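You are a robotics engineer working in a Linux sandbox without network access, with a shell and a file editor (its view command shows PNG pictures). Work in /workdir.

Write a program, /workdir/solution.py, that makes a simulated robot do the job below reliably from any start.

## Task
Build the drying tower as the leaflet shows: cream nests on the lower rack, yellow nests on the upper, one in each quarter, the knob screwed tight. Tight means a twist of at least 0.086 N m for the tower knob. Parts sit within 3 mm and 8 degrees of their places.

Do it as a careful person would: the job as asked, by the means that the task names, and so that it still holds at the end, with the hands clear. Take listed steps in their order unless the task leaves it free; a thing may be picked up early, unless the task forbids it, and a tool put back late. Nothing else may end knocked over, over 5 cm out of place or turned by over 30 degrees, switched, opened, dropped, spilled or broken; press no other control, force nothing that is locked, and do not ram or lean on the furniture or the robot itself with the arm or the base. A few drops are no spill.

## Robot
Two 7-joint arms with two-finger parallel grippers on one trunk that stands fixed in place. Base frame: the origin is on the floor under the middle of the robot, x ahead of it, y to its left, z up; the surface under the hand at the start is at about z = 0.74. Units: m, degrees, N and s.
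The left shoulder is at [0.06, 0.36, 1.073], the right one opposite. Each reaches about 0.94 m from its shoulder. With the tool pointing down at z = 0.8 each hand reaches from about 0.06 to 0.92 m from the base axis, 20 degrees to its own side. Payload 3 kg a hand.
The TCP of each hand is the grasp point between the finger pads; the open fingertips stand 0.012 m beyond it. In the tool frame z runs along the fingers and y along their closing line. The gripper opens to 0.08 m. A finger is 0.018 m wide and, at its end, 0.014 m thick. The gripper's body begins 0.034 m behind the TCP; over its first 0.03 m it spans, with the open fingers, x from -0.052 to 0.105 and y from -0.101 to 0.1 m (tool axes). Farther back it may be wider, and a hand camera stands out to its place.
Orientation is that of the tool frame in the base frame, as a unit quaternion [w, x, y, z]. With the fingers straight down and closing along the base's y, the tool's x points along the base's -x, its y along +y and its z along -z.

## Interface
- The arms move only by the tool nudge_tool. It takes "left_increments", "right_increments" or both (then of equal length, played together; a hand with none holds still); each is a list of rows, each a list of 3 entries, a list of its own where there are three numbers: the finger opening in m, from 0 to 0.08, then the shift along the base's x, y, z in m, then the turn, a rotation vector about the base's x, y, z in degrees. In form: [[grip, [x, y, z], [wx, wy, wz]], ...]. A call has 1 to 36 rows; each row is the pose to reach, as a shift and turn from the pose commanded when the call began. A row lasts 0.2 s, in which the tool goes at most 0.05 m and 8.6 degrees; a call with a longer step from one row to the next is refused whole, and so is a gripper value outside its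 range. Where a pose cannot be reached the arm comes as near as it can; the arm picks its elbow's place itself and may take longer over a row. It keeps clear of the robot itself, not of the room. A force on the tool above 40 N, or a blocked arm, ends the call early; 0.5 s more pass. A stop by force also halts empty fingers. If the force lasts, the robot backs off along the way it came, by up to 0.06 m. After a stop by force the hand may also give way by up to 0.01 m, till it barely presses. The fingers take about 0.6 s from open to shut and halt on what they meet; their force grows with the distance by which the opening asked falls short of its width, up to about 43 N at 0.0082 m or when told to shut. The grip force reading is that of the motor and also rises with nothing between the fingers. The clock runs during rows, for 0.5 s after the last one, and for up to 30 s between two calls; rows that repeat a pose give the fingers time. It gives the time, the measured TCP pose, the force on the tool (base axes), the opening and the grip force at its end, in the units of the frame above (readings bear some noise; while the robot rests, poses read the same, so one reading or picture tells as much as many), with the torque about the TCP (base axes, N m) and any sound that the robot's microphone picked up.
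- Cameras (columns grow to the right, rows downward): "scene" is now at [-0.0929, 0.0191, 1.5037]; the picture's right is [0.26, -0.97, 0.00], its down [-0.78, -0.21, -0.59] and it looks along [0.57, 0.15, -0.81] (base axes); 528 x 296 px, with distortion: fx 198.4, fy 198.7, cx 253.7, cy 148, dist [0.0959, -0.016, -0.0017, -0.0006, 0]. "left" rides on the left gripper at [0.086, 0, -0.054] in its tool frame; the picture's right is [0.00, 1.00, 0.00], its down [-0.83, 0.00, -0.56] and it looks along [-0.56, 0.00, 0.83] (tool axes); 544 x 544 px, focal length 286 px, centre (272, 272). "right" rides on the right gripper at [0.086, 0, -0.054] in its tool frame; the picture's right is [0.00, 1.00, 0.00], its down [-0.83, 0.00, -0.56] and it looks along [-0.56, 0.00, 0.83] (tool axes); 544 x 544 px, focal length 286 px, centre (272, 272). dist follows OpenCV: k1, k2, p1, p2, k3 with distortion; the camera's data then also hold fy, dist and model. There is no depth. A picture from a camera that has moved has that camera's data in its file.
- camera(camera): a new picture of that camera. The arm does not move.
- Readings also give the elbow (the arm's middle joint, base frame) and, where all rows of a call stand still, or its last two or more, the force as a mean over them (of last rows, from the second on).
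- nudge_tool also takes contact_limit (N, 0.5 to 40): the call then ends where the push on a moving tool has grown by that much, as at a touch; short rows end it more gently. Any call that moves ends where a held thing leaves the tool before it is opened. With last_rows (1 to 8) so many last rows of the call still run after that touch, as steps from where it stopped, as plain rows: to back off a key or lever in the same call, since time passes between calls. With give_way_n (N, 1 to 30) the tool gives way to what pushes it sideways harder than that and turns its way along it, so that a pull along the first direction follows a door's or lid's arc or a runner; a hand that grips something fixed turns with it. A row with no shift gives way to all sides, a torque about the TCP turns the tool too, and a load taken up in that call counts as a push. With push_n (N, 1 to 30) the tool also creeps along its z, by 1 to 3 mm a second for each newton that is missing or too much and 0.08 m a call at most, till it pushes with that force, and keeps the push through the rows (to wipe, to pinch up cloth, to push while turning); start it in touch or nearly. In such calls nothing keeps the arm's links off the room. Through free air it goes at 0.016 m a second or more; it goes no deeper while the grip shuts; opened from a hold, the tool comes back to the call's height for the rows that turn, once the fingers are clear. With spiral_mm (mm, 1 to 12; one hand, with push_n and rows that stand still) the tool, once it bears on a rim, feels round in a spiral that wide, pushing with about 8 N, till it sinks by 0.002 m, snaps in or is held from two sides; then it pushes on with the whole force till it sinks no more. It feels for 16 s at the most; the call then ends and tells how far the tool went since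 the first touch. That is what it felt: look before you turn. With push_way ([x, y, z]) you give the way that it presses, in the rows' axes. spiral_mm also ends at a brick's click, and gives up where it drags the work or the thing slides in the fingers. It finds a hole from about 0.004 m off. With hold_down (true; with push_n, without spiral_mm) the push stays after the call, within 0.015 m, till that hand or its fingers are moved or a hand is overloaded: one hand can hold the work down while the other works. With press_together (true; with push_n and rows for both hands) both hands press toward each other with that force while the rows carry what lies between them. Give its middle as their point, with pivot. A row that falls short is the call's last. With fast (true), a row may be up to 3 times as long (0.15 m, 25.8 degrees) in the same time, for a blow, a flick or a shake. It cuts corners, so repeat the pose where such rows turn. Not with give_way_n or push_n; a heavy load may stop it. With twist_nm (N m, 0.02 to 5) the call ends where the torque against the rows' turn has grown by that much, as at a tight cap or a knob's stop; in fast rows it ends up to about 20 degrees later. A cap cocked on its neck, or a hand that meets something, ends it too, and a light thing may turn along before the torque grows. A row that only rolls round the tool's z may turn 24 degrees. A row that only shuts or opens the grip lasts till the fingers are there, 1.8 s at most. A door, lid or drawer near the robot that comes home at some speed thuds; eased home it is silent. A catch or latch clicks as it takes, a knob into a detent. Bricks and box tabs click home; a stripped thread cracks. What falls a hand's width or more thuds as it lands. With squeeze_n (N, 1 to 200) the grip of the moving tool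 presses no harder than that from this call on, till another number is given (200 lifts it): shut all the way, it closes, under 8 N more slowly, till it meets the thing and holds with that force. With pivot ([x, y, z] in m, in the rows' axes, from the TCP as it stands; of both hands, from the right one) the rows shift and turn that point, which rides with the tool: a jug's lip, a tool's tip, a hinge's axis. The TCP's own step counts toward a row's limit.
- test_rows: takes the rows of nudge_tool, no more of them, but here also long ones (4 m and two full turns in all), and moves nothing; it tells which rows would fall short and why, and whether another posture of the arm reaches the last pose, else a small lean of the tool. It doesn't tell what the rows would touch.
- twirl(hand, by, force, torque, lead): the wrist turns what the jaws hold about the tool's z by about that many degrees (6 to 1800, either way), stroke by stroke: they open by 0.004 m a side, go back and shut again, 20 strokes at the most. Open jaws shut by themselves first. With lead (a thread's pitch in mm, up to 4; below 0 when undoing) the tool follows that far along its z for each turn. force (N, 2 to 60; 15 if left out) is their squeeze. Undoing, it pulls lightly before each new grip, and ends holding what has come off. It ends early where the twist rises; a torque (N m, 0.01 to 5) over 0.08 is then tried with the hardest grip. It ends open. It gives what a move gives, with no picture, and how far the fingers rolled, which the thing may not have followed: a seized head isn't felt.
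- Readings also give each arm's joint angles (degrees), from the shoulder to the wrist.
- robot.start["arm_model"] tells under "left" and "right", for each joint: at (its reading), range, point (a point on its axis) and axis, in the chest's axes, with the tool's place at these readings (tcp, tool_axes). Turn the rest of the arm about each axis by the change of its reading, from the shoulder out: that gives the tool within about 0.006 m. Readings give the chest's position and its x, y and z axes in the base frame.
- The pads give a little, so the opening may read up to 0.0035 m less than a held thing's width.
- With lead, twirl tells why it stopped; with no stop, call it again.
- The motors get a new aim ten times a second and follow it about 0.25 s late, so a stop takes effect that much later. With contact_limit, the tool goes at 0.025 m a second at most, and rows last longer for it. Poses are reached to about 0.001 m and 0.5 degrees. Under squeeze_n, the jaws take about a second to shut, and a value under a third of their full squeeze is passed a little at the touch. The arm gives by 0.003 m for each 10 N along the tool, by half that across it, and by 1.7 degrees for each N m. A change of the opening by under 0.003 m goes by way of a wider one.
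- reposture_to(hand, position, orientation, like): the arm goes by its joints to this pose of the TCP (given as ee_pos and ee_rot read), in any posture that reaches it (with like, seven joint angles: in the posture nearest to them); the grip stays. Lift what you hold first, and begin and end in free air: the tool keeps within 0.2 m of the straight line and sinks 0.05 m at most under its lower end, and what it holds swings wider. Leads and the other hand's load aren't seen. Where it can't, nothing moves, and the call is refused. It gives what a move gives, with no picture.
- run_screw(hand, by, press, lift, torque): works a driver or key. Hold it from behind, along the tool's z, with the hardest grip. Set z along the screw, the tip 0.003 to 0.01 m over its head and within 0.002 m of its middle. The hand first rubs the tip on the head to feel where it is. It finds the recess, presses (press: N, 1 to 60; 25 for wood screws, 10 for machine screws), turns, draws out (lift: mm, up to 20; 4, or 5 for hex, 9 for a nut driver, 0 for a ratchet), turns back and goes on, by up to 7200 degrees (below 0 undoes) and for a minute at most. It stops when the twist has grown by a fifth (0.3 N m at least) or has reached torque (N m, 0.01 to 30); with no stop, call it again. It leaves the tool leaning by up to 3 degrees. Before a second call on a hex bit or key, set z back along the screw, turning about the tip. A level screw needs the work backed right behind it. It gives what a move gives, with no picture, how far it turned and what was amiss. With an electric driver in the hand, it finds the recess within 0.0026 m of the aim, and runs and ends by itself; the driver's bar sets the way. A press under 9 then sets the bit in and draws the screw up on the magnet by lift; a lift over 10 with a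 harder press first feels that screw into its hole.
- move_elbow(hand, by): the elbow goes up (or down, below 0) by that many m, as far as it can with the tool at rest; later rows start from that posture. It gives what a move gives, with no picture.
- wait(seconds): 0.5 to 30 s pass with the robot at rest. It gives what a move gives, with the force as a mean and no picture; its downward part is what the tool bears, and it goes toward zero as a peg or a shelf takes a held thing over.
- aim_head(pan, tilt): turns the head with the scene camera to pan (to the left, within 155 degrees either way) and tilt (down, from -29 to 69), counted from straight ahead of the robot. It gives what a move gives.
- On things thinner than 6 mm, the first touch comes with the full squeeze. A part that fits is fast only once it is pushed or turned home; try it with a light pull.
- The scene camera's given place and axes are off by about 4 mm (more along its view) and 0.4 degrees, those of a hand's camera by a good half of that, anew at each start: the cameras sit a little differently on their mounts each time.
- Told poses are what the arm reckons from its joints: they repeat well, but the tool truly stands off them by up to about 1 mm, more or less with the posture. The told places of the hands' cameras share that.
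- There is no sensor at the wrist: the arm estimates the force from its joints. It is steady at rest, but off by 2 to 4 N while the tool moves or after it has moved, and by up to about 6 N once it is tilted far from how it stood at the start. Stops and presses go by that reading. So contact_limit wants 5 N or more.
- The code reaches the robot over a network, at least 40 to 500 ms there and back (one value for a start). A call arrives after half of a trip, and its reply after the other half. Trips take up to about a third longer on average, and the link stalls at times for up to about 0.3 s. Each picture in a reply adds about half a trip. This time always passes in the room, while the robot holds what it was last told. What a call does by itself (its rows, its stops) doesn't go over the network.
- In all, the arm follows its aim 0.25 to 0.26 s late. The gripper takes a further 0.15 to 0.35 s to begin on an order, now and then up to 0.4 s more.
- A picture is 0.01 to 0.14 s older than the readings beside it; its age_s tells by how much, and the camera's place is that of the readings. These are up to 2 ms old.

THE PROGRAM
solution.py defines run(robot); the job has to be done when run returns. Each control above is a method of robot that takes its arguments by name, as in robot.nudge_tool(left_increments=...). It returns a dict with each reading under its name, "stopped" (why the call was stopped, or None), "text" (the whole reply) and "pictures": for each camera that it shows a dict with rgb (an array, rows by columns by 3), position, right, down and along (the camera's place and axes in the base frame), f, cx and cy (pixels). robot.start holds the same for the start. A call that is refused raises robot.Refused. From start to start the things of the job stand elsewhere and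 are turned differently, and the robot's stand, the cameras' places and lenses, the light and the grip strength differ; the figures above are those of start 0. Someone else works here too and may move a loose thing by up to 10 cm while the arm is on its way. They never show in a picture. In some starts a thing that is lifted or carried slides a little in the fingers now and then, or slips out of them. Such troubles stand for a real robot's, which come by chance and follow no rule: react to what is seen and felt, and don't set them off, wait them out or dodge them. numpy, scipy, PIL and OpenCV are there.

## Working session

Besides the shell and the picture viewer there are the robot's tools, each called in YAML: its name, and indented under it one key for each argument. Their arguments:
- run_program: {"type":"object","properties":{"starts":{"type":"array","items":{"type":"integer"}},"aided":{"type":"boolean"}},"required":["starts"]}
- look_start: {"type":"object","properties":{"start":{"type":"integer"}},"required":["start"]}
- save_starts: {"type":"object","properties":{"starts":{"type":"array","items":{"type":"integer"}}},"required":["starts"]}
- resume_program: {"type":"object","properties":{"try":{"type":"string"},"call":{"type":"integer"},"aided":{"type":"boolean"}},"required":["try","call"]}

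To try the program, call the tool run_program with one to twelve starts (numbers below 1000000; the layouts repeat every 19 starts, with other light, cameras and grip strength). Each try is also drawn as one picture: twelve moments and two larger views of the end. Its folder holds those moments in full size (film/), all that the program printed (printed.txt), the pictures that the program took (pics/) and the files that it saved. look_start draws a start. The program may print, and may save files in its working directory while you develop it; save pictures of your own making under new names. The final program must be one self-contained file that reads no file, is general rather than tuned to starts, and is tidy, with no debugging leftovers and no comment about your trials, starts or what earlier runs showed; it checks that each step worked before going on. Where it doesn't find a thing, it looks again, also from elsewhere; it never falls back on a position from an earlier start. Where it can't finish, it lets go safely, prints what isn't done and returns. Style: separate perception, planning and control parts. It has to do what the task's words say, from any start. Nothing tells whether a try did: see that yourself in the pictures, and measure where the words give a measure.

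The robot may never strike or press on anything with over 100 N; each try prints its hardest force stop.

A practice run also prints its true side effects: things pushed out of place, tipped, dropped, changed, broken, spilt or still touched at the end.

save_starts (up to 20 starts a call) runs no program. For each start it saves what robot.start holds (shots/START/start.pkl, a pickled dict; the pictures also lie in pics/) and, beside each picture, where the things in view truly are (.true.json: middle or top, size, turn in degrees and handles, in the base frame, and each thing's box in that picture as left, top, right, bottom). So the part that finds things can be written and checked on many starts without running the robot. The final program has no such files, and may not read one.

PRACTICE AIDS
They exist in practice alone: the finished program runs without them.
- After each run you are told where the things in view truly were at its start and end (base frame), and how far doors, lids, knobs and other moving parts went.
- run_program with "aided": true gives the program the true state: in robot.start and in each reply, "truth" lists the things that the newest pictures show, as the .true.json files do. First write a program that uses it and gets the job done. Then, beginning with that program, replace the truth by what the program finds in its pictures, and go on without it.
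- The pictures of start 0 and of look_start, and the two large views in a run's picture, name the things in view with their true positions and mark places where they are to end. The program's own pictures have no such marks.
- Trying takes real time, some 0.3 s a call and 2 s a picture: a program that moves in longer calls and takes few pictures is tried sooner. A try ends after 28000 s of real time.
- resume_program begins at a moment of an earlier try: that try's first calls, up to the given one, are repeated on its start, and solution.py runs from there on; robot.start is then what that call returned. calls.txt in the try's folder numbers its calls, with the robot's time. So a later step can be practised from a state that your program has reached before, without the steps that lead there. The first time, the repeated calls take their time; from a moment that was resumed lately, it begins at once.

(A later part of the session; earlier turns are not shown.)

```bash
cd /workdir && cat src/2_planning.py src/3_control.py
```

```text
# ======================================================================================
# Planning
#
# A pose of a hand is [x, y, z, yaw, lean] of its TCP; most functions take arrays of them.
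# At yaw 0 the camera is on the robot's side. The hand leans about its closing line, toward
# its camera where lean is over 0.
# ======================================================================================

SIDE = {'left': 1, 'right': -1}
FINGERS_DOWN = Rotation.from_quat([0, 1, 0, 0])
WIDE_OPEN = 0.08
HIGH = TABLE + 0.32           # a hand at this height passes over all that stands on the table
HOVER = 0.05                  # a hand looks from this far over the place where it will grip or let go
LEAST_GAP, GOOD_GAP = 0.003, 0.015
NEST_GRIP_IN_RACK = 0.020     # keeps the fingertips over the spokes and the camera's stalk over the rod
NEST_OPENING_IN_RACK = 0.060


class World:
    """What is known: the tower so far, the loose parts and the free space."""

    def __init__(self):
        self.tower, self.loose, self.room = [], [], None

    @property
    def rod(self):
        return Part(ROD, self.tower[0].pos)

    @property
    def parts(self):
        return self.loose + self.tower + ([self.rod] if self.tower else [])

    @property
    def deck(self):
        """The top rack, or the foot before there is one."""
        return [part for part in self.tower if part.kind in (FOOT, RACK)][-1]

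    @property
    def deck_nests(self):
        return [part for part in self.tower if part.kind in NESTS and part.pos[2] > self.deck.pos[2]]

    @property
    def stack_top(self):
        return max(part.pos[2] + part.kind.height for part in self.tower if part.kind not in NESTS)

    @property
    def next_kind(self):
        return LEAFLET_ORDER[len(self.tower)] if len(self.tower) < len(LEAFLET_ORDER) else None

    def move_tower(self, deck):
        """Takes over a new measurement of the deck for the whole tower."""
        old = replace(self.deck)
        for nest in self.deck_nests:
            nest.pos = old.pos + turn(deck.yaw - old.yaw).apply(nest.pos - old.pos)
        self.deck.rot = turn(deck.yaw)
        for part in self.tower:
            part.pos = part.pos + at_height(deck.xy - old.xy, 0)

    def imagine(self, tower=None, loose=None):
        other = World()
        other.room = self.room
        other.tower = self.tower if tower is None else tower
        other.loose = self.loose if loose is None else loose
        return other


# ---- What an arm can reach ----

def shoulder(hand):
    return np.array([0.06, 0.36 * SIDE[hand], 1.073])


def make_poses(pos, yaws, lean=0.0):
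    poses = np.zeros((len(yaws), 5))
    poses[:, :3], poses[:, 3], poses[:, 4] = pos, yaws, lean
    return poses


def raised(poses, by):
    return poses + np.array([0, 0, by, 0, 0])


def orientation(poses):
    return Rotation.from_euler('ZY', poses[..., 3:] * [1, -1], degrees=True) * FINGERS_DOWN


def bearing(hand, poses):
    return yaw_of((poses[..., :2] - shoulder(hand)[:2]).T)


def wrist_turn(hand, poses):
    """How far the last joint is from the middle of its range."""
    return poses[..., 3] - bearing(hand, poses) + 45 * SIDE[hand]


def unwound(hand, poses):
    """The same poses, with the yaw that the wrist can take."""
    poses, twist = np.array(poses, float), wrist_turn(hand, poses)
    poses[..., 3] += wrap(twist) - twist
    return poses


def stretch(hand, poses):
    """The distance from the shoulder to the wrist."""
    along = orientation(poses).apply(UP)
    arm = poses[..., :3] - 0.207 * along - shoulder(hand)
    return np.hypot((arm * along).sum(-1), np.linalg.norm(np.cross(arm, along), axis=-1) - 0.088)


def reaches(hand, poses):
    length = stretch(hand, poses)
    return ((length > 0.24) & (length < 0.705) & (np.abs(wrist_turn(hand, poses)) < 154) &
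            (SIDE[hand] * poses[..., 1] > -0.2))


def parking(hand):
    return np.array([0.38, 0.44 * SIDE[hand], HIGH, 0, 0])


# ---- How near a hand comes to things ----

def plate(xs, ys, z):
    xs, ys = (np.linspace(low, high, int((high - low) / 0.012) + 2) for low, high in (xs, ys))
    return [(x, y, z) for x in xs for y in ys]


def circle(radius, z):
    angles = np.linspace(0, 2 * np.pi, int(radius * 420) + 4, endpoint=False)
    return [(radius * np.cos(a), radius * np.sin(a), z) for a in angles]


HAND_BODY = np.array(
    plate((-0.021, 0.021), (-0.101, 0.101), -0.034) + plate((-0.052, -0.028), (-0.016, 0.016), -0.043) +
    plate((0.070, 0.105), (-0.023, 0.023), -0.036) + plate((0.030, 0.062), (-0.016, 0.016), -0.068) +
    [(x, y, -0.07) for x in (-0.032, 0.032) for y in np.linspace(-0.1, 0.1, 11)] +
    circle(0.05, -0.11) + circle(0.06, -0.19))
FINGER = np.array([(x, y, z) for x in (-0.009, 0.009)
                   for y, z in ((0, 0.012), (0.015, 0.012), (0.016, -0.008), (0.028, -0.021))])


def hand_points(opening, load=None):
    """Points on the underside of the hand and of its load, in the tool's frame."""
    finger = FINGER + [0, opening / 2, 0]
    points = [HAND_BODY, finger, finger * [1, -1, 1]]
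    if load is not None:
        rings = [point for radius in np.arange(load.kind.radius, 0, -0.018) for point in circle(radius, 0)]
        points.append(load.rot.apply(rings) + load.pos)
    return np.concatenate(points)


def solids(part):
    """A part as upright tubes: inner radius, outer radius and the height of the top."""
    if part.kind is RACK:
        tubes = [(RACK_INSIDE, RACK.radius, RACK.height), (0, HUB_RADIUS, RACK.height), (0, RACK.radius, RACK_FLOOR)]
    else:
        tubes = [(0, part.kind.radius, part.kind.height)]
    return [(inner or -1, outer, part.pos[2] + top) for inner, outer, top in tubes]


def clearance(world, poses, points, ignore=()):
    """For each pose, the least gap between these points of the hand and anything else."""
    placed = points @ orientation(poses).as_matrix().transpose(0, 2, 1) + poses[:, None, :3]
    gaps = world.room.gap(placed).min(1)
    for part in world.parts:
        near = apart(poses, part.pos) < part.kind.radius + 0.2
        if near.any() and part not in ignore and part.kind not in ignore:
            out, z = apart(placed[near], part.pos), placed[near, :, 2]
            for inner, outer, top in solids(part):
                gap = np.maximum(np.maximum(out - outer, inner - out), z - top).min(1)
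                gaps[near] = np.minimum(gaps[near], gap)
    return gaps


@dataclass
class Option:
    cost: float
    hand: str
    pose: np.ndarray
    gap: float


def best(options):
    return min((option for option in options if option), key=lambda option: option.cost, default=None)


def best_pose(world, hand, poses, points, ignore=(), lift=HOVER, yaw_now=None):
    """The roomiest and least strained of these poses, or None if none will do."""
    poses = unwound(hand, poses)
    poses = poses[reaches(hand, poses) & reaches(hand, raised(poses, lift))]
    if not len(poses):
        return None
    gaps = clearance(world, poses, points, ignore)
    swing = wrist_turn(hand, poses) if yaw_now is None else poses[:, 3] - yaw_now
    costs = (100 * np.maximum(GOOD_GAP - gaps, 0) + 15 * np.maximum(0.035 - gaps, 0) + np.abs(poses[:, 4]) / 40 +
             20 * np.maximum(stretch(hand, poses) - 0.675, 0) + np.abs(swing) / 900)
    return best(Option(cost, hand, pose, gap) for cost, pose, gap in zip(costs, poses, gaps) if gap >= LEAST_GAP)


# ---- Where to grip, and where things go ----

ALL_YAWS = np.arange(0, 360, 10)


def in_rack(part):
    return part.kind in NESTS and part.pos[2] > TABLE + RACK_FLOOR / 2


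def opening_for(part):
    return NEST_OPENING_IN_RACK if in_rack(part) else part.kind.opening


def grip_point(part, lean=0.0):
    height = NEST_GRIP_IN_RACK if in_rack(part) else part.kind.grip_z
    return part.pos + UP * (height + 0.008 * abs(np.sin(np.radians(lean))))


def grip_yaws(part):
    """A rack is taken by its hub with the fingers between the spokes, the others any way round."""
    return part.yaw + np.arange(45, 360, 90) if part.kind is RACK else ALL_YAWS


def grasp(world, part, hand, leans=(0, 12, -12, -24, -35)):
    points = hand_points(opening_for(part))
    ignore = [part, ROD] if part.kind is not ROD and apart(part.pos, world.rod.pos) < 0.01 else [part]
    choice = None
    for lean in leans:
        if choice is None or choice.cost > abs(lean) / 40 + 0.3:
            poses = make_poses(grip_point(part, lean), grip_yaws(part), lean)
            choice = best([choice, best_pose(world, hand, poses, points, ignore)])
    return choice


def seat(world, kind, yaw):
    """Where the next part belongs. For a nest, yaw tells the quarter."""
    deck = world.deck
    if kind in NESTS:
        diagonal = yaw + wrap(deck.yaw + 45 - yaw, 90)
        return Part(kind, at_height(deck.xy + NEST_CIRCLE * heading(diagonal), deck.pos[2] + RACK_FLOOR))
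    return Part(kind, at_height(deck.xy, world.stack_top), turn(deck.yaw if deck.kind is RACK else 0))


def lowest_grip(target):
    """The lowest place for the TCP with a part on the rod, whose tip must not meet the hand."""
    point = grip_point(target)
    return point if target.kind in NESTS else at_height(point, max(point[2], ROD_TIP - 0.029))


def placing(world, kind, hand, yaw_now=None):
    """The best pose for this hand to put the next part on the tower."""
    if kind in NESTS:       # with the camera toward the rod, which is taller than the hand's other side
        yaws = [yaw for yaw in world.deck.yaw + np.arange(45, 360, 90)
                if all(apart(seat(world, kind, yaw).pos, other.pos) > 2 * kind.radius + 0.002
                       for other in world.deck_nests + [part for part in world.loose if in_rack(part)])]
    else:
        yaws = grip_yaws(seat(world, kind, 0))
    targets = [seat(world, kind, yaw) for yaw in yaws]
    if not targets:
        return None
    poses = make_poses([lowest_grip(target) for target in targets], yaws)
    ignore = [] if kind in NESTS else [ROD, *world.tower]
    return best_pose(world, hand, poses, hand_points(opening_for(targets[0])), ignore, yaw_now=yaw_now)


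def next_grasp(world):
    """Which loose part goes on next, and how it is taken."""
    kind, choices = world.next_kind, []
    for part in (part for part in world.loose if part.kind is kind):
        rest = world.imagine(loose=[other for other in world.loose if other is not part])
        for hand in SIDE:
            option = grasp(world, part, hand)
            if option:
                direct = option.pose[4] == 0 and placing(rest, kind, hand)
                cost = option.cost + (0 if direct else 1.5) - (9 if part.pos[2] > TABLE + 0.01 else 0)
                choices.append((cost + apart(part.pos, world.deck.pos), part, option))
    return min(choices, key=lambda choice: choice[0])[1:] if choices else (None, None)


# ---- Where the tower is built, and what has to make way ----

def off_track(points, start, end):
    run = end[:2] - start[:2]
    along = np.clip((points[..., :2] - start[:2]) @ run / (run @ run + 1e-9), 0, 1)
    return apart(points, start[:2] + along[..., None] * run)


def crowds(part, foot, site):
    """Whether a part lies in the foot's way to a site, or under the racks there."""
    return (off_track(part.pos, foot.pos, site) < FOOT.radius + part.kind.radius + 0.008 or
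            apart(part.pos, site) < RACK.radius + part.kind.radius + 0.007)


def choose_site(world):
    """A place for the tower with room for the hands and in reach of both; if it can be, where the foot is."""
    foot, room = world.tower[0], world.room

    def suits(xy, spare):
        point = np.concatenate([xy, np.full_like(xy[..., :1], TABLE + 0.06)], -1)
        reach = np.maximum(*(apart(xy, shoulder(hand)) for hand in SIDE))
        return ((reach < 0.735 - spare) & (np.abs(xy[..., 1]) < 0.14) & (room.gap(point) > 0.135 + spare) &
                (room.bare[room.cell(point)] > FOOT.radius + spare))

    if suits(foot.xy, 0):
        return foot.xy
    cells = room.grid[::2, ::2, :2].reshape(-1, 2)
    sites = cells[suits(cells, 0.012)]

    def effort(site):
        return 8 * apart(site, foot.pos) + sum(
            crowds(part, foot, site) * (3 if part.kind is RACK else 1) for part in world.loose)

    return min(sites, key=effort, default=foot.xy)


def with_next_rack(world, site):
    """The world as it will be with the tower at this site and one more rack on it."""
    tower = [replace(part, pos=part.pos + at_height(site - world.deck.xy, 0)) for part in world.tower]
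    return world.imagine(tower=tower + [Part(RACK, at_height(site, world.stack_top))])


def in_the_way(world, site):
    """Loose parts that hinder the next rack, or that could not be taken once it is on."""
    future = with_next_rack(world, site)

    def hemmed_in(part):
        options = (grasp(future, part, hand) for hand in SIDE)
        return apart(part.pos, site) < 0.22 and not any(option and option.gap > 0.007 for option in options)

    last_rack = sum(part.kind is RACK for part in world.loose) == 1
    return [part for part in world.loose if part.pos[2] < TABLE + 0.01 and not (last_rack and part.kind is RACK)
            and (crowds(part, world.tower[0], site) or hemmed_in(part))]


def poses_holding(load, pos, yaws):
    """Poses that stand a load, given in the tool's frame, upright at pos."""
    up = load.rot.apply(UP)
    poses = make_poses(pos, yaws, np.degrees(np.arctan2(-up[0], -up[2])))
    poses[:, :3] -= orientation(poses).apply(load.pos)
    return poses


def resting_place(world, hand, load, near, site, takers):
    """A pose to set a load down on the table, where one of the takers will get it with an upright hand."""
    kind, room = load.kind, world.room
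    cells = room.grid[::3, ::3].reshape(-1, 3)
    fits = ((room.bare[room.cell(cells)] > kind.radius + 0.015) &
            (off_track(cells, world.tower[0].pos, site) > FOOT.radius + kind.radius + 0.02) &
            (apart(cells, site) > max(0.165, RACK.radius + kind.radius + 0.02)) &
            (np.min([apart(cells, shoulder(taker)) for taker in takers], axis=0) < 0.74) &
            (apart(cells, shoulder(hand)) < 0.76))
    for other in world.loose:
        fits &= apart(cells, other.pos) > other.kind.radius + kind.radius + 0.025
    future = with_next_rack(world, site) if world.next_kind is RACK else world
    options = []
    for spot in sorted(cells[fits], key=lambda cell: apart(cell, near))[:400:2]:
        down = best_pose(world, hand, poses_holding(load, spot, ALL_YAWS), hand_points(kind.opening))
        up = down and best(grasp(future, Part(kind, spot), taker, leans=(0,)) for taker in takers)
        if up:
            options.append(replace(down, cost=down.cost + up.cost + 2 * apart(spot, near)))
            if len(options) == 12:
                break
    return best(options)


def calibration_pose(room, hand):
    """A low place over much bare table, where the hand can turn all round."""
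    world = World()
    world.room = room
    cells = room.grid[::6, ::6].reshape(-1, 3)
    bare = cv2.blur((room.bare > 0).astype(np.float32), (61, 61))[room.cell(cells)]
    cells = cells[np.argsort(0.3 * np.abs(apart(cells, shoulder(hand)) - 0.52) - bare)]
    for height, cell in product((0.17, 0.25), cells[:150]):
        poses = make_poses(cell + UP * height, np.arange(0, 360, 30))
        if 0.35 < stretch(hand, poses[0]) < 0.6 and SIDE[hand] * cell[1] > -0.1:
            if clearance(world, poses, hand_points(WIDE_OPEN)).min() > 0.03:
                return poses[0]
    return np.array([0.5, 0.15 * SIDE[hand], HIGH, 0, 0])


# ---- Ways from pose to pose ----

def in_steps(waypoints, length, angle):
    """Poses along straight legs from the first waypoint on, as a list for each leg."""
    legs = []
    for start, end in zip(waypoints, waypoints[1:]):
        change = end - start
        count = int(np.ceil(max(np.linalg.norm(change[:3]) / length, np.linalg.norm(change[3:]) / angle, 0.01)))
        legs.append(start + np.outer(np.arange(1, count + 1) / count, change))
    return legs


def route(world, hand, start, end, points):
    """Waypoints for the lowest clear way: up, across (drawn back if need be) and down."""
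    wanted = min(GOOD_GAP, clearance(world, np.array([start, end]), points).min() - 0.002)
    floor, fallback = max(start[2], end[2]), (-np.inf, [end])
    heights = [floor] + [z for z in TABLE + np.array([0.11, 0.14, 0.17, 0.20, 0.32]) if z > floor + 0.005]
    ways = sorted(product(heights, (0, 0.07, 0.14), (0, 0.07, 0.14)), key=lambda way: 2 * way[0] + way[1] + way[2])
    for z, back_start, back_end in ways:
        first, last = raised(start, z - start[2]), raised(end, z - end[2])
        corners = [start, first, first - [back_start, 0, 0, 0, 0], last - [back_end, 0, 0, 0, 0], last, end]
        corners = [b for a, b in zip(corners, corners[1:]) if np.abs(b - a).max() > 1e-4] or [end]
        poses = np.concatenate(in_steps([start] + corners, 0.015, 7))
        length = stretch(hand, poses)
        if length.max() < max(0.708, length[0] + 0.002) and length.min() > 0.23:
            gap = clearance(world, poses, points).min()
            if gap >= wanted:
                return corners
            fallback = max(fallback, (gap, corners), key=lambda option: option[0])
    return fallback[1]


# ======================================================================================
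# Control
# ======================================================================================

class Trouble(Exception):
    """A step did not go as planned: the robot has to let go, look round and plan anew."""


class Arm:
    """One arm with its gripper and camera."""

    def __init__(self, robot, hand):
        self.robot, self.hand = robot, hand
        self.reply = robot.start
        self.lens = Lens()
        self.opening = WIDE_OPEN      # as commanded
        self.load = None              # the part that it holds, in the tool's frame

    def reading(self, name):
        return np.array(self.reply[f'{self.hand}_{name}'], float)

    @property
    def width(self):
        return float(self.reading('grip_width'))

    @property
    def rotation(self):
        return Rotation.from_quat(np.roll(self.reading('ee_rot'), -1))

    @property
    def pose(self):
        pos, axes = self.reading('ee_pos'), self.rotation.as_matrix()
        about = bearing(self.hand, pos) + SIDE[self.hand] * self.reading('joint angles')[6]
        yaw = about + wrap(yaw_of(axes[:, 1]) - 90 - about)
        return np.r_[pos, yaw, np.degrees(np.arctan2(axes[:2, 2] @ heading(yaw), -axes[2, 2]))]

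    @property
    def points(self):
        return hand_points(self.width, self.load)

    def to_tool(self, part):
        back = self.rotation.inv()
        return Part(part.kind, back.apply(part.pos - self.pose[:3]), back * part.rot)

    def from_tool(self, part):
        return Part(part.kind, self.rotation.apply(part.pos) + self.pose[:3], self.rotation * part.rot)

    def send(self, shifts, turns, **options):
        """Plays rows. Returns whether they ran to their end."""
        rows = [[self.opening, shift.tolist(), spin.tolist()] for shift, spin in zip(shifts, turns)]
        self.reply = self.robot.nudge_tool(**{f'{self.hand}_increments': rows}, **options)
        return not self.reply['stopped']

    def pause(self, rows, **options):
        self.send(np.zeros((rows, 3)), np.zeros((rows, 3)), **options)

    def play(self, poses, **options):
        for first in range(0, len(poses), 20):
            batch = poses[first:first + 20]
            turns = (orientation(batch) * self.rotation.inv()).as_rotvec(degrees=True)
            ended = self.send(batch[:, :3] - self.pose[:3], turns, **options)
            if self.load is not None:
                self.check_hold(wait=not ended)
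            if not ended:
                return False
        return True

    def move(self, waypoints, step=0.04):
        """Goes through free air, coming to rest at each waypoint."""
        legs = in_steps([self.pose] + list(waypoints), step, 7.5)
        if not self.play(np.concatenate([np.vstack([leg, leg[-1], leg[-1]]) for leg in legs])):
            raise Trouble(f'the {self.hand} hand was stopped: {self.reply["stopped"]}')
        if np.linalg.norm(self.pose[:3] - waypoints[-1][:3]) > 0.008:
            raise Trouble(f'the {self.hand} hand fell short of its goal')

    def feel_to(self, pose, force=6):
        """Goes slowly to a pose. Returns False if it touched something on the way."""
        return self.play(in_steps([self.pose, pose], 0.005, 2)[0], contact_limit=force)

    def line_up(self, pose):
        """Goes to a pose nearby, as exactly as the arm can."""
        for _ in range(3):
            self.move([pose], step=0.015)
            if apart(self.pose, pose) < 0.0005:
                break

    def rise(self, by):
        self.move([raised(self.pose, by)], step=0.015)

    def shut(self, kind):
        """Grips, and checks by the fingers' distance that the part is between them."""
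        self.opening = 0.0
        self.pause(1, squeeze_n=kind.squeeze)
        self.pause(2)
        if abs(self.width - kind.width) > 0.004:
            width = self.width
            self.open(kind.opening)
            raise Trouble(f'the fingers shut to {width * 1000:.0f} mm, not on the {kind.name}')

    def open(self, opening):
        self.opening, self.load = opening, None
        self.pause(1)
        self.pause(1)

    def check_hold(self, wait):
        if wait:
            self.pause(3)
        if self.width < self.load.kind.width - 0.006:
            name, self.load = self.load.kind.name, None
            raise Trouble(f'the {name} slipped out of the fingers')

    def twirl(self, by, twist):
        """Screws in strokes and ends open. Returns whether the twist was reached."""
        self.load = None
        self.reply = self.robot.twirl(hand=self.hand, by=by, force=15, torque=twist, lead=THREAD_PITCH_MM)
        self.opening = min(max(self.width, KNOB.opening), WIDE_OPEN)
        return 'rose to the torque' in (self.reply['stopped'] or '')

    def look(self):
        picture = self.robot.camera(camera=self.hand)['pictures'][self.hand]
        return View(picture, self.lens, self.pose[:3], self.width)
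```

```bash
cd /workdir && cat src/4_job.py dev/wrap.py dev/mk.sh
```

```text
# ======================================================================================
# The job
# ======================================================================================

NEST_TOLERANCE = 0.002
MAX_TROUBLES, MAX_STEPS = 14, 70


class Builder:
    def __init__(self, robot):
        self.arms = {hand: Arm(robot, hand) for hand in SIDE}
        self.world = World()
        self.taken_from = None        # where the part in the hand was picked up
        self.first_fit = None         # how it showed in the hand then

    # ---- Getting about ----

    def park(self, arm):
        goal = parking(arm.hand)
        if np.abs(arm.pose - goal)[:3].max() > 0.01:
            if arm.pose[2] < HIGH - 0.02 and self.world.room is not None:
                self.travel(arm, goal)
            else:
                arm.move([raised(arm.pose, HIGH - arm.pose[2]), goal])

    def travel(self, arm, pose):
        arm.move(route(self.world, arm.hand, arm.pose, unwound(arm.hand, pose), arm.points))

    def take_turn(self, hand):
        """Gives the table to one arm."""
        for arm in self.arms.values():
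            if arm.hand != hand:
                self.park(arm)
        return self.arms[hand]

    # ---- Looking round ----

    def overview(self, stations):
        """Pictures from high up; a station is x, y toward the hand's own side, and yaw."""
        views = []
        for hand, side in SIDE.items():
            arm = self.take_turn(hand)
            self.park(arm)
            arm.open(WIDE_OPEN)
            for x, y, yaw in stations:
                arm.move([unwound(hand, np.array([x, 0.08 + side * y, HIGH + 0.02, side * yaw, 0]))])
                views.append(arm.look())
        return views

    def calibrate(self):
        """Learns how each camera sits on its hand. Returns the pictures taken for it."""
        views = self.overview([(0.38, 0.22, 0), (0.66, 0.22, 0)])
        for arm in self.arms.values():
            arm.lens.paint = measure_paint([view for view in views if view.lens is arm.lens])
        self.world.room = Room(views, [])
        for hand in reversed(SIDE):
            arm = self.take_turn(hand)
            pose, close = calibration_pose(self.world.room, hand), []
            for twist in np.array([130, 45, -45, -130]) * SIDE[hand]:
                pose[3] += twist - wrist_turn(hand, pose)
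                self.travel(arm, pose)
                close.append(arm.look())
            if calibrate(close + [view for view in views if view.lens is arm.lens]) > 0.5:
                print(f'The {hand} camera could not be checked against the table.')
            views += close
        return views

    def take_stock(self, views):
        """Finds the tower and the loose parts. Returns whether the next part is among them."""
        world = self.world
        deck = world.deck if world.tower else Part(FOOT, at_height((0, 0), TABLE))
        sightings = [sighting for view in views for sighting in detect(deck.kind, view, deck.pos[2])]
        if not sightings:
            return False
        found = max(sightings, key=quality).part
        if world.tower:
            world.move_tower(found)
        else:
            world.tower = [found]
        wanted = {kind: kind.count - sum(part.kind is kind for part in world.tower) for kind in KINDS}
        world.loose = find_loose(views, wanted, world.tower)
        world.room = Room(views, world.parts)
        return len(world.loose) == sum(wanted.values())

    def survey(self, views=None):
        views = views or self.overview([(0.38, 0.22, 0), (0.66, 0.22, 0)])
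        for stations in ([(0.52, 0.10, 0), (0.55, 0.30, -80), (0.62, 0.2, -160)],
                         [(0.45, 0.34, 0), (0.55, 0.05, 70), (0.72, 0.1, 0)], None):
            if self.take_stock(views) or not stations:
                break
            views = views + self.overview(stations)
        if not self.world.tower:
            raise Trouble('the foot is not to be seen')

    def locate_tower(self, view, covers=()):
        world = self.world
        sighting = fit(world.deck, view, [world.rod, *covers])
        if not sighting.good:
            raise Trouble('the tower is not where it was')
        world.move_tower(sighting.part)

    def check_load(self, arm, view):
        """Follows a part that has slid or swung between the fingers."""
        axes = arm.rotation.as_matrix().T
        moves = np.zeros((3, 6))
        moves[0, :3], moves[1, :3], moves[2, 3:] = 0.001 * axes[0], 0.004 * axes[2], 0.02 * axes[1]
        sighting = fit(arm.from_tool(arm.load), view, [self.world.rod], moves)
        if sighting.match < 0.5:
            raise Trouble(f'the {arm.load.kind.name} is not in the hand as it was')
        shown = arm.to_tool(sighting.part)
        if self.first_fit is not None:
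            slide, swing = shown.pos - self.first_fit.pos, shown.rot * self.first_fit.rot.inv()
            if np.linalg.norm(slide) < 0.0012 and swing.magnitude() < 0.04:
                return
            arm.load = Part(shown.kind, arm.load.pos + slide, swing * arm.load.rot)
        self.first_fit = shown

    # ---- Picking up and setting down ----

    def pick(self, part, option, lift=HOVER):
        world, arm, kind = self.world, self.take_turn(option.hand), part.kind
        pose = option.pose.copy()
        arm.opening = opening_for(part)
        self.travel(arm, raised(pose, HOVER))
        view = arm.look()
        covers = [] if kind is FOOT else [world.rod]
        sighting = fit(part, view, covers)
        if not sighting.good or apart(sighting.part.pos, part.pos) > 0.008:
            raise Trouble(f'the {kind.name} is not where it was')
        pose[:2], pose[3] = sighting.part.xy, pose[3] + wrap(sighting.part.yaw - part.yaw)
        part.pos, part.rot = sighting.part.pos, sighting.part.rot
        if world.room.strangers(view, world.parts, part.xy, kind.radius + 0.04):
            raise Trouble(f'something new lies by the {kind.name}')
        arm.move([raised(pose, 0.035)], step=0.015)
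        if not arm.feel_to(pose):
            raise Trouble(f'the hand touched something on its way to the {kind.name}')
        sighting = fit(part, arm.look(), covers)
        if sighting.match < 0.5 or apart(sighting.part.pos, part.pos) > 0.005:
            raise Trouble(f'the {kind.name} has moved')
        arm.shut(kind)
        arm.load = arm.to_tool(part)
        arm.load.pos[1] = 0
        self.taken_from, self.first_fit = part.pos, None
        if kind is not FOOT:
            world.loose.remove(part)
            self.check_load(arm, arm.look())
        arm.rise(lift)
        return arm

    def set_down(self, arm, site, takers):
        """Puts the held part on a free place on the table."""
        world, kind = self.world, arm.load.kind
        option = resting_place(world, arm.hand, arm.load, self.taken_from, site, takers)
        spot = (option.pose[:3] + orientation(option.pose).apply(arm.load.pos) if option
                else at_height(self.taken_from, TABLE))
        yaw = option.pose[3] if option else arm.pose[3]
        self.travel(arm, raised(poses_holding(arm.load, spot, [yaw])[0], HOVER))
        self.check_load(arm, arm.look())
        pose = poses_holding(arm.load, spot, [yaw])[0]
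        arm.feel_to(raised(pose, 0.0015 if kind in NESTS else -0.002), force=5)
        part = arm.from_tool(arm.load)
        if part.pos[2] > TABLE + 0.008:
            arm.rise(HOVER)
            raise Trouble(f'something is in the way of the {kind.name}')
        arm.open(kind.opening)
        arm.rise(HOVER)
        sighting = fit(Part(kind, spot, turn(part.yaw)), arm.look(), [world.rod])
        if not sighting.good:
            raise Trouble(f'the {kind.name} did not stay where it was set down')
        world.loose.append(sighting.part)

    def move_foot(self, site):
        world = self.world
        foot = world.tower[0]
        options = []
        for hand in SIDE:
            option = grasp(world, foot, hand, leans=(0,))
            if option and reaches(hand, np.r_[site, option.pose[2:]]):
                options.append(option)
        if not options:
            raise Trouble('neither hand can move the foot')
        arm = self.pick(foot, best(options), lift=0.007)
        if not arm.feel_to(np.r_[arm.pose[:2] + site - foot.xy, arm.pose[2:]], force=9):
            print('The foot met something on its way.')
        arm.feel_to(raised(arm.pose, -0.006), force=8)
        foot.pos = at_height(arm.from_tool(arm.load).pos, TABLE)
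        arm.open(FOOT.opening)
        arm.rise(HOVER)
        self.locate_tower(arm.look())

    # ---- Adding to the tower ----

    def bring_over(self, arm, yaw, height):
        """Carries the load to this height over its seat, and measures both again there."""
        kind = arm.load.kind
        self.travel(arm, poses_holding(arm.load, at_height(seat(self.world, kind, yaw).pos, height), [yaw])[0])
        view = arm.look()
        self.check_load(arm, view)
        if kind is not RACK:
            self.locate_tower(view, [arm.from_tool(arm.load)])
        return seat(self.world, kind, yaw)

    def lay_nest(self, arm, yaw):
        world, kind = self.world, arm.load.kind
        target = self.bring_over(arm, yaw, world.deck.pos[2] + HOVER)
        pose = poses_holding(arm.load, target.pos + UP * 0.001, [yaw_of(target.xy - world.deck.xy)])[0]
        pose = unwound(arm.hand, pose)
        pose[2] = max(pose[2], grip_point(target)[2])
        arm.line_up(raised(pose, 0.02))
        arm.feel_to(pose, force=5)
        if arm.pose[2] > pose[2] + 0.004:
            arm.rise(HOVER)
            raise Trouble(f'something is in the way of the {kind.name}')
        arm.open(NEST_OPENING_IN_RACK)
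        arm.rise(HOVER)
        view = arm.look()
        self.locate_tower(view)
        target = seat(world, kind, yaw)
        sighting = fit(target, view, [world.rod])
        if not sighting.good:
            raise Trouble(f'the {kind.name} does not lie in its quarter')
        miss = apart(sighting.part.pos, target.pos)
        print(f'The {kind.name} lies {miss * 1000:.1f} mm from its place.')
        (world.tower if miss < NEST_TOLERANCE else world.loose).append(sighting.part)

    def meet_rod(self, arm, yaw, depth):
        """Lowers the load over the rod's tip, by up to depth. Returns how deep it went."""
        target = self.bring_over(arm, yaw, ROD_TIP + 0.02)
        pose = unwound(arm.hand, poses_holding(arm.load, at_height(target.pos, ROD_TIP), [yaw])[0])
        arm.line_up(raised(pose, 0.005))
        arm.feel_to(np.r_[pose[:2], max(pose[2] - depth, ROD_TIP - 0.029), pose[3:]], force=5)
        return ROD_TIP - arm.from_tool(arm.load).pos[2]

    def slide_on(self, arm, yaw):
        world, kind = self.world, arm.load.kind
        depth = self.meet_rod(arm, yaw, ROD_TIP - world.stack_top + 0.002)
        print(f'The {kind.name} went {depth * 1000:.1f} mm down the rod.')
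        held = arm.from_tool(arm.load)
        if depth < 0.008 or (kind is RACK and depth > 0.03 and not rod_shows(held, arm.look())):
            arm.rise(max(depth, 0) + 0.02)
            raise Trouble(f'the {kind.name} missed the rod')
        arm.open(kind.opening)
        arm.rise(ROD_TIP + 0.04 - arm.pose[2])
        target = replace(seat(world, kind, yaw), rot=turn(held.yaw))
        moves = np.vstack([level_moves(kind), [0, 0, 0.01, 0, 0, 0]]) if kind is RACK else np.eye(6)[[2]] / 100
        sighting = fit(target, arm.look(), [world.rod] if kind is RACK else [], moves)
        print(f'seated {sighting.part.pos - target.pos} {sighting.match}')
        if not sighting.good or abs(sighting.part.pos[2] - target.pos[2]) > 0.004:
            raise Trouble(f'the {kind.name} is not seated')
        world.tower.append(replace(target, rot=sighting.part.rot))

    def screw_on(self, arm, yaw):
        world = self.world
        depth = self.meet_rod(arm, yaw, 0.008)
        print(f'The knob went {depth * 1000:.1f} mm down the rod.')
        tight = any(arm.twirl(1080, TIGHT_TWIST) for _ in range(6))
        arm.open(KNOB.opening)
        arm.rise(HOVER)
        target = seat(world, KNOB, yaw)
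        view = arm.look()
        self.locate_tower(view)
        sighting = fit(seat(world, KNOB, yaw), view, moves=np.eye(6)[[2]] / 100)
        print(f'seated {sighting.part.pos - target.pos} {sighting.match} {tight}')
        if not (tight and sighting.good and abs(sighting.part.pos[2] - target.pos[2]) < 0.003):
            raise Trouble('the knob is not screwed home')
        world.tower.append(target)

    # ---- The order of things ----

    def make_room(self):
        """Does one thing that the next rack has to wait for. Returns False if there is none."""
        world = self.world
        site = choose_site(world) if len(world.tower) == 1 else world.deck.xy
        for part in in_the_way(world, site):
            option = best(grasp(world, part, hand) for hand in SIDE)
            if option:
                print(f'Moving a {part.kind.name} aside.')
                self.set_down(self.pick(part, option), site, list(SIDE))
                return True
        if apart(site, world.deck.pos) > 0:
            print('Moving the foot to where both hands can work on it.')
            self.move_foot(site)
            return True
        return False

    def step(self):
        world, kind = self.world, self.world.next_kind
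        if kind is RACK and self.make_room():
            return
        part, option = next_grasp(world)
        if part is None:
            raise Trouble(f'no {kind.name} can be reached')
        ahead = placing(world, kind, option.hand) if kind is RACK else None
        if ahead:       # a rack in the hand hides the tower, so the hand looks at it first
            arm = self.take_turn(option.hand)
            arm.opening = kind.opening
            self.travel(arm, raised(ahead.pose, ROD_TIP + 0.03 - ahead.pose[2]))
            self.locate_tower(arm.look())
        arm = self.pick(part, option)
        place = ahead or placing(world, kind, arm.hand, arm.pose[3])
        if place is None or option.pose[4] != 0:
            print(f'Bringing a {kind.name} nearer.')
            self.set_down(arm, world.deck.xy, [hand for hand in SIDE if placing(world, kind, hand)] or list(SIDE))
        elif kind in NESTS:
            self.lay_nest(arm, place.pose[3])
        elif kind is KNOB:
            self.screw_on(arm, place.pose[3])
        else:
            self.slide_on(arm, place.pose[3])

    def let_go(self):
        """Sets down what a hand still holds, and takes both hands out of the way."""
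        for arm in sorted(self.arms.values(), key=lambda arm: arm.pose[2]):
            if arm.load is not None and arm.load.kind is not FOOT:
                self.set_down(arm, self.world.deck.xy, list(SIDE))
            if arm.opening == 0:
                arm.open(min(arm.width + 0.02, WIDE_OPEN))
            if arm.pose[2] < ROD_TIP + 0.03:
                arm.rise(ROD_TIP + 0.04 - arm.pose[2])
            self.park(arm)

    def build(self):
        troubles, views = 0, self.calibrate()
        fresh = False
        for _ in range(MAX_STEPS):
            try:
                if not fresh:
                    if views is None:
                        self.let_go()
                    first, views = views, None
                    self.survey(first)
                    fresh = True
                if self.world.next_kind is None:
                    return
                self.step()
            except Trouble as trouble:
                print(f'Trouble: {trouble}.')
                troubles, fresh = troubles + 1, False
                if troubles > MAX_TROUBLES:
                    return


def run(robot):
    builder = Builder(robot)
    builder.build()
    builder.let_go()
    left = [kind.name for kind in LEAFLET_ORDER[len(builder.world.tower):]]
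    print(f'Not done: {", ".join(left)}.' if left else 'The tower is built and its knob is tight.')


# ---------------- development wrapper ----------------
import pickle as _pk, builtins as _b, time as _t, traceback as _tb
_LOG = []; _STATE = {'t': 0, 'n': 0}
def print(*a):
    with open('log.txt', 'a') as f: _b.print('[%d %.0fs]' % (_STATE['n'], _STATE['t']), *a, file=f)
class _Rec:
    def __init__(s, robot): s._r = robot; s.start = robot.start; s.Refused = robot.Refused; s._keep('start', {}, robot.start)
    def _keep(s, name, kw, r):
        q = {k: v for k, v in r.items() if k != 'pictures'}
        q['pictures'] = {c: {k: v for k, v in p.items() if k != 'rgb'} for c, p in (r.get('pictures') or {}).items()}
        _LOG.append((name, kw, q)); _STATE['n'] = len(_LOG) - 1; _STATE['t'] = r.get('time_s', _STATE['t'])
        if r.get('stopped') and 'as much as was asked' not in r['stopped']: print('STOPPED', name, r['stopped'])
    def __getattr__(s, name):
        def call(**kw):
            r = getattr(s._r, name)(**kw); s._keep(name, kw, r); return r
        return call
_run = run
def run(robot):
    t0 = _t.process_time()
    try: _run(_Rec(robot))
    except Exception: print(_tb.format_exc())
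    finally: _pk.dump(_LOG, open('calls.pkl', 'wb'))
    L = open('log.txt').read().splitlines()
    _b.print('troubles', sum('Trouble:' in l for l in L), '|', L[-1][:150], '| cpu %.0f' % (_t.process_time() - t0))
#!/bin/bash
cd /workdir; cat src/[0-4]_*.py > solution.py; [ "$1" = dev ] && cat dev/wrap.py $2 >> solution.py; python3 -c "import solution" && wc -l solution.py
```

```bash
cd /workdir && dev/mk.sh dev && ls runs
```

```text
1408 solution.py
002_start0
003_start0
004_start0
005_start0
006_start0
007_start10
007_start15
007_start23
007_start27
007_start33
007_start5
008_start0
```

run_program:
  starts: [0,5,10]
  aided: true

```text
start 0: the program ran to its end; ended at 1747 s after 878 calls; force stops 0; side effects: none; picture: runs/009_start0/film.png
truly, at the start (base frame, m): tower foot middle [0.574, 0.09, 0.796], turned -101.0 degrees; pink mesh rack middle [0.408, 0.353, 0.75], turned -90.0 degrees; cream steamed nest middle [0.369, -0.069, 0.748], turned 12.0 degrees; cream steamed nest middle [0.559, -0.09, 0.748], turned 50.0 degrees; cream steamed nest middle [0.437, 0.047, 0.748], turned -3.0 degrees; cream steamed nest middle [0.722, 0.038, 0.748], turned -102.0 degrees; pink mesh rack middle [0.642, 0.33, 0.75], turned -68.0 degrees; yellow steamed nest middle [0.471, -0.063, 0.748], turned -176.0 degrees; yellow steamed nest middle [0.371, -0.237, 0.748], turned 54.0 degrees; yellow steamed nest middle [0.636, -0.181, 0.748], turned -101.0 degrees; yellow steamed nest middle [0.795, -0.126, 0.748], turned 15.0 degrees; bamboo spacer middle [0.485, 0.209, 0.757], turned 74.0 degrees; tower knob middle [0.335, 0.094, 0.757], turned -47.0 degrees; sunflower oil bottle middle [0.858, -0.5, 0.936], turned -80.0 degrees;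 lid middle [0.638, -0.6, 0.888], turned -90.0 degrees; sample tin middle [0.638, -0.6, 0.84], turned -90.0 degrees
truly, at the end (base frame, m): pink mesh rack middle [0.408, 0.353, 0.75], turned -90.0 degrees; cream steamed nest middle [0.534, 0.052, 0.776], turned 17.0 degrees; pink mesh rack middle [0.574, 0.091, 0.774], turned -90.0 degrees; yellow steamed nest middle [0.471, -0.063, 0.748], turned -176.0 degrees; yellow steamed nest middle [0.371, -0.237, 0.748], turned 54.0 degrees; yellow steamed nest middle [0.636, -0.181, 0.748], turned -101.0 degrees; yellow steamed nest middle [0.795, -0.126, 0.748], turned 15.0 degrees; slotted ribbon die middle [0.44, 0.58, 0.747], turned -60.0 degrees; lid middle [0.638, -0.6, 0.888], turned -90.0 degrees; ribbed sleeve middle [0.55, 0.58, 0.759], turned -90.0 degrees; sample tin middle [0.638, -0.6, 0.84], turned -90.0 degrees; pipe barrel middle [0.62, 0.67, 0.792], turned -90.0 degrees; lock ring middle [0.4, 0.75, 0.748], turned -90.0 degrees
troubles 15 | [878 1746s] Not done: cream nest, cream nest, cream nest, cream nest, spacer, rack, yellow nest, yellow nest, yellow nest, yellow nest, knob. | cpu 297

start 5: the program ran to its end; ended at 2388 s after 1239 calls; force stops 0; side effects: none; picture: runs/009_start5/film.png
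truly, at the start (base frame, m): tower foot middle [0.789, 0.085, 0.796], turned 158.0 degrees; pink mesh rack middle [0.538, 0.293, 0.75], turned 111.0 degrees; cream steamed nest middle [0.516, -0.069, 0.748], turned -159.0 degrees; cream steamed nest middle [0.718, -0.074, 0.748], turned -64.0 degrees; cream steamed nest middle [0.511, -0.288, 0.748], turned -122.0 degrees; cream steamed nest middle [0.772, -0.264, 0.748], turned -19.0 degrees; pink mesh rack middle [0.792, 0.34, 0.75], turned -80.0 degrees; yellow steamed nest middle [0.594, -0.155, 0.748], turned -161.0 degrees; yellow steamed nest middle [0.82, -0.149, 0.748], turned -175.0 degrees; yellow steamed nest middle [0.677, -0.186, 0.748], turned -112.0 degrees; yellow steamed nest middle [0.652, 0.037, 0.748], turned 0.0 degrees; bamboo spacer middle [0.628, 0.1, 0.757], turned 155.0 degrees; tower knob middle [0.545, 0.072, 0.757], turned -90.0 degrees; slotted ribbon die middle [0.59, 0.53, 0.747], turned -60.0 degrees; ribbed sleeve middle [0.7, 0.53, 0.759], turned -90.0 degrees; brass noodle die middle [0.55, 0.61, 0.747], turned -90.0 degrees
truly, at the end (base frame, m): tower foot middle [0.66, 0.04, 0.796], turned 158.0 degrees; pink mesh rack middle [0.66, 0.04, 0.774], turned 91.0 degrees; cream steamed nest middle [0.627, 0.08, 0.776], turned -89.0 degrees; cream steamed nest middle [0.718, -0.074, 0.748], turned -64.0 degrees; cream steamed nest middle [0.511, -0.288, 0.748], turned -122.0 degrees; cream steamed nest middle [0.779, -0.261, 0.748], turned -23.0 degrees; pink mesh rack middle [0.792, 0.34, 0.75], turned -80.0 degrees; yellow steamed nest middle [0.594, -0.155, 0.748], turned -161.0 degrees; yellow steamed nest middle [0.82, -0.149, 0.748], turned -175.0 degrees; yellow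 steamed nest middle [0.677, -0.186, 0.748], turned -112.0 degrees; yellow steamed nest middle [0.508, -0.187, 0.748], turned -81.0 degrees; tower knob middle [0.545, 0.072, 0.757], turned -90.0 degrees; slotted ribbon die middle [0.59, 0.53, 0.747], turned -60.0 degrees; brass noodle die middle [0.55, 0.61, 0.747], turned -90.0 degrees; lock ring middle [0.55, 0.7, 0.748], turned -90.0 degrees; ribbed sleeve middle [0.7, 0.53, 0.759], turned -90.0 degrees
troubles 15 | [1239 2388s] Not done: cream nest, cream nest, cream nest, cream nest, spacer, rack, yellow nest, yellow nest, yellow nest, yellow nest, knob. | cpu 389

start 10: the program ran to its end; ended at 2337 s after 1123 calls; force stops 0; side effects: none; picture: runs/009_start10/film.png
truly, at the start (base frame, m): tower foot middle [0.628, 0.185, 0.796], turned -12.0 degrees; pink mesh rack middle [0.518, 0.468, 0.75], turned -94.0 degrees; cream steamed nest middle [0.488, -0.002, 0.748], turned -26.0 degrees; cream steamed nest middle [0.764, 0.02, 0.748], turned 64.0 degrees; cream steamed nest middle [0.687, -0.078, 0.748], turned -68.0 degrees; cream steamed nest middle [0.768, 0.163, 0.748], turned -135.0 degrees; pink mesh rack middle [0.772, 0.464, 0.75], turned -81.0 degrees; yellow steamed nest middle [0.576, 0.023, 0.748], turned 158.0 degrees; yellow steamed nest middle [0.524, -0.12, 0.748], turned -53.0 degrees; yellow steamed nest middle [0.673, 0.016, 0.748], turned -102.0 degrees; yellow steamed nest middle [0.751, -0.155, 0.748], turned 176.0 degrees; bamboo spacer middle [0.457, 0.263, 0.757], turned -104.0 degrees; tower knob middle [0.475, 0.15, 0.757], turned 3.0 degrees; slotted ribbon die middle [0.54, 0.63, 0.747], turned -60.0 degrees; ribbed sleeve middle [0.65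, 0.63, 0.759], turned -90.0 degrees; brass noodle die middle [0.5, 0.71, 0.747], turned -90.0 degrees
truly, at the end (base frame, m): tower foot middle [0.591, 0.131, 0.796], turned -12.0 degrees; pink mesh rack middle [0.591, 0.131, 0.774], turned -90.0 degrees; cream steamed nest middle [0.56, 0.171, 0.776], turned 31.0 degrees; cream steamed nest middle [0.764, 0.02, 0.748], turned 64.0 degrees; cream steamed nest middle [0.735, -0.064, 0.748], turned -134.0 degrees; cream steamed nest middle [0.768, 0.163, 0.748], turned -135.0 degrees; pink mesh rack middle [0.772, 0.464, 0.75], turned -81.0 degrees; yellow steamed nest middle [0.601, -0.079, 0.748], turned 158.0 degrees; yellow steamed nest middle [0.524, -0.12, 0.748], turned -53.0 degrees; yellow steamed nest middle [0.673, 0.016, 0.748], turned -102.0 degrees; yellow steamed nest middle [0.751, -0.155, 0.748], turned 176.0 degrees; bamboo spacer middle [0.457, 0.263, 0.757], turned -104.0 degrees; tower knob middle [0.475, 0.15, 0.757], turned 3.0 degrees; slotted ribbon die middle [0.54, 0.63, 0.747], turned -60.0 degrees; lid middle [0.738, -0.55, 0.888], turned -90.0 degrees; brass noodle die middle [0.5, 0.71, 0.747], turned -90.0 degrees
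troubles 15 | [1123 2337s] Not done: cream nest, cream nest, cream nest, cream nest, spacer, rack, yellow nest, yellow nest, yellow nest, yellow nest, knob. | cpu 363
```

```bash
cd /workdir; for s in 0 5 10; do echo == $s; cat runs/009_start$s/log.txt; done
```

```text
== 0
[34 66s] Moving a cream nest aside.
[71 141s] The rack went 49.0 mm down the rod.
[76 145s] seated [-0.00053376  0.00074936  0.00246659] 0.981727659702301
[95 178s] Trouble: the cream nest does not lie in its quarter.
[128 231s] Trouble: the cream nest does not lie in its quarter.
[203 375s] Trouble: the cream nest does not lie in its quarter.
[260 489s] Trouble: the cream nest is not where it was.
[316 602s] Trouble: the cream nest is not where it was.
[372 714s] Trouble: the cream nest is not where it was.
[428 827s] Trouble: the cream nest is not where it was.
[484 940s] Trouble: the cream nest is not where it was.
[540 1053s] Trouble: the cream nest is not where it was.
[596 1164s] Trouble: the cream nest is not where it was.
[652 1276s] Trouble: the cream nest is not where it was.
[708 1391s] Trouble: the cream nest is not where it was.
[764 1507s] Trouble: the cream nest is not where it was.
[820 1624s] Trouble: the cream nest is not where it was.
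[876 1740s] Trouble: the cream nest is not where it was.
[878 1746s] Not done: cream nest, cream nest, cream nest, cream nest, spacer, rack, yellow nest, yellow nest, yellow nest, yellow nest, knob.
== 5
[34 66s] Moving a yellow nest aside.
[53 114s] Moving a spacer aside.
[70 138s] Moving the foot to where both hands can work on it.
[102 191s] The rack went 49.8 mm down the rod.
[107 196s] seated [ 5.50901330e-05 -1.37429291e-04  1.86591107e-04] 0.985826313495636
[127 228s] The cream nest lies 5.6 mm from its place.
[144 251s] Trouble: the cream nest does not lie in its quarter.
[215 391s] Trouble: something is in the way of the cream nest.
[294 542s] Trouble: something is in the way of the cream nest.
[373 692s] Trouble: something is in the way of the cream nest.
[450 842s] Trouble: something is in the way of the cream nest.
[527 992s] Trouble: something is in the way of the cream nest.
[605 1139s] Trouble: something is in the way of the cream nest.
[683 1291s] Trouble: something is in the way of the cream nest.
[761 1445s] Trouble: something is in the way of the cream nest.
[838 1599s] Trouble: something is in the way of the cream nest.
[915 1752s] Trouble: something is in the way of the cream nest.
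[994 1906s] Trouble: something is in the way of the cream nest.
[1072 2062s] Trouble: something is in the way of the cream nest.
[1150 2216s] Trouble: something is in the way of the cream nest.
[1229 2369s] Trouble: something is in the way of the cream nest.
[1239 2388s] Not done: cream nest, cream nest, cream nest, cream nest, spacer, rack, yellow nest, yellow nest, yellow nest, yellow nest, knob.
== 10
[34 70s] Moving a yellow nest aside.
[54 122s] Moving the foot to where both hands can work on it.
[85 176s] The rack went 53.9 mm down the rod.
[90 181s] seated [ 0.00077864 -0.00021788  0.00061456] 0.9954717755317688
[109 216s] Trouble: the cream nest does not lie in its quarter.
[180 368s] Trouble: something is in the way of the cream nest.
[257 527s] Trouble: something is in the way of the cream nest.
[334 688s] Trouble: something is in the way of the cream nest.
[335 693s] STOPPED nudge_tool stopped in row 19 (right hand): the held thing left the tool; the commanded pose is now the measured one
[336 694s] Trouble: the cream nest slipped out of the fingers.
[410 847s] Trouble: something is in the way of the cream nest.
[487 1006s] Trouble: something is in the way of the cream nest.
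[565 1167s] Trouble: something is in the way of the cream nest.
[644 1327s] Trouble: something is in the way of the cream nest.
[721 1490s] Trouble: something is in the way of the cream nest.
[800 1656s] Trouble: something is in the way of the cream nest.
[879 1822s] Trouble: something is in the way of the cream nest.
[957 1983s] Trouble: something is in the way of the cream nest.
[1036 2150s] Trouble: something is in the way of the cream nest.
[1113 2317s] Trouble: something is in the way of the cream nest.
[1123 2337s] Not done: cream nest, cream nest, cream nest, cream nest, spacer, rack, yellow nest, yellow nest, yellow nest, yellow nest, knob.
```

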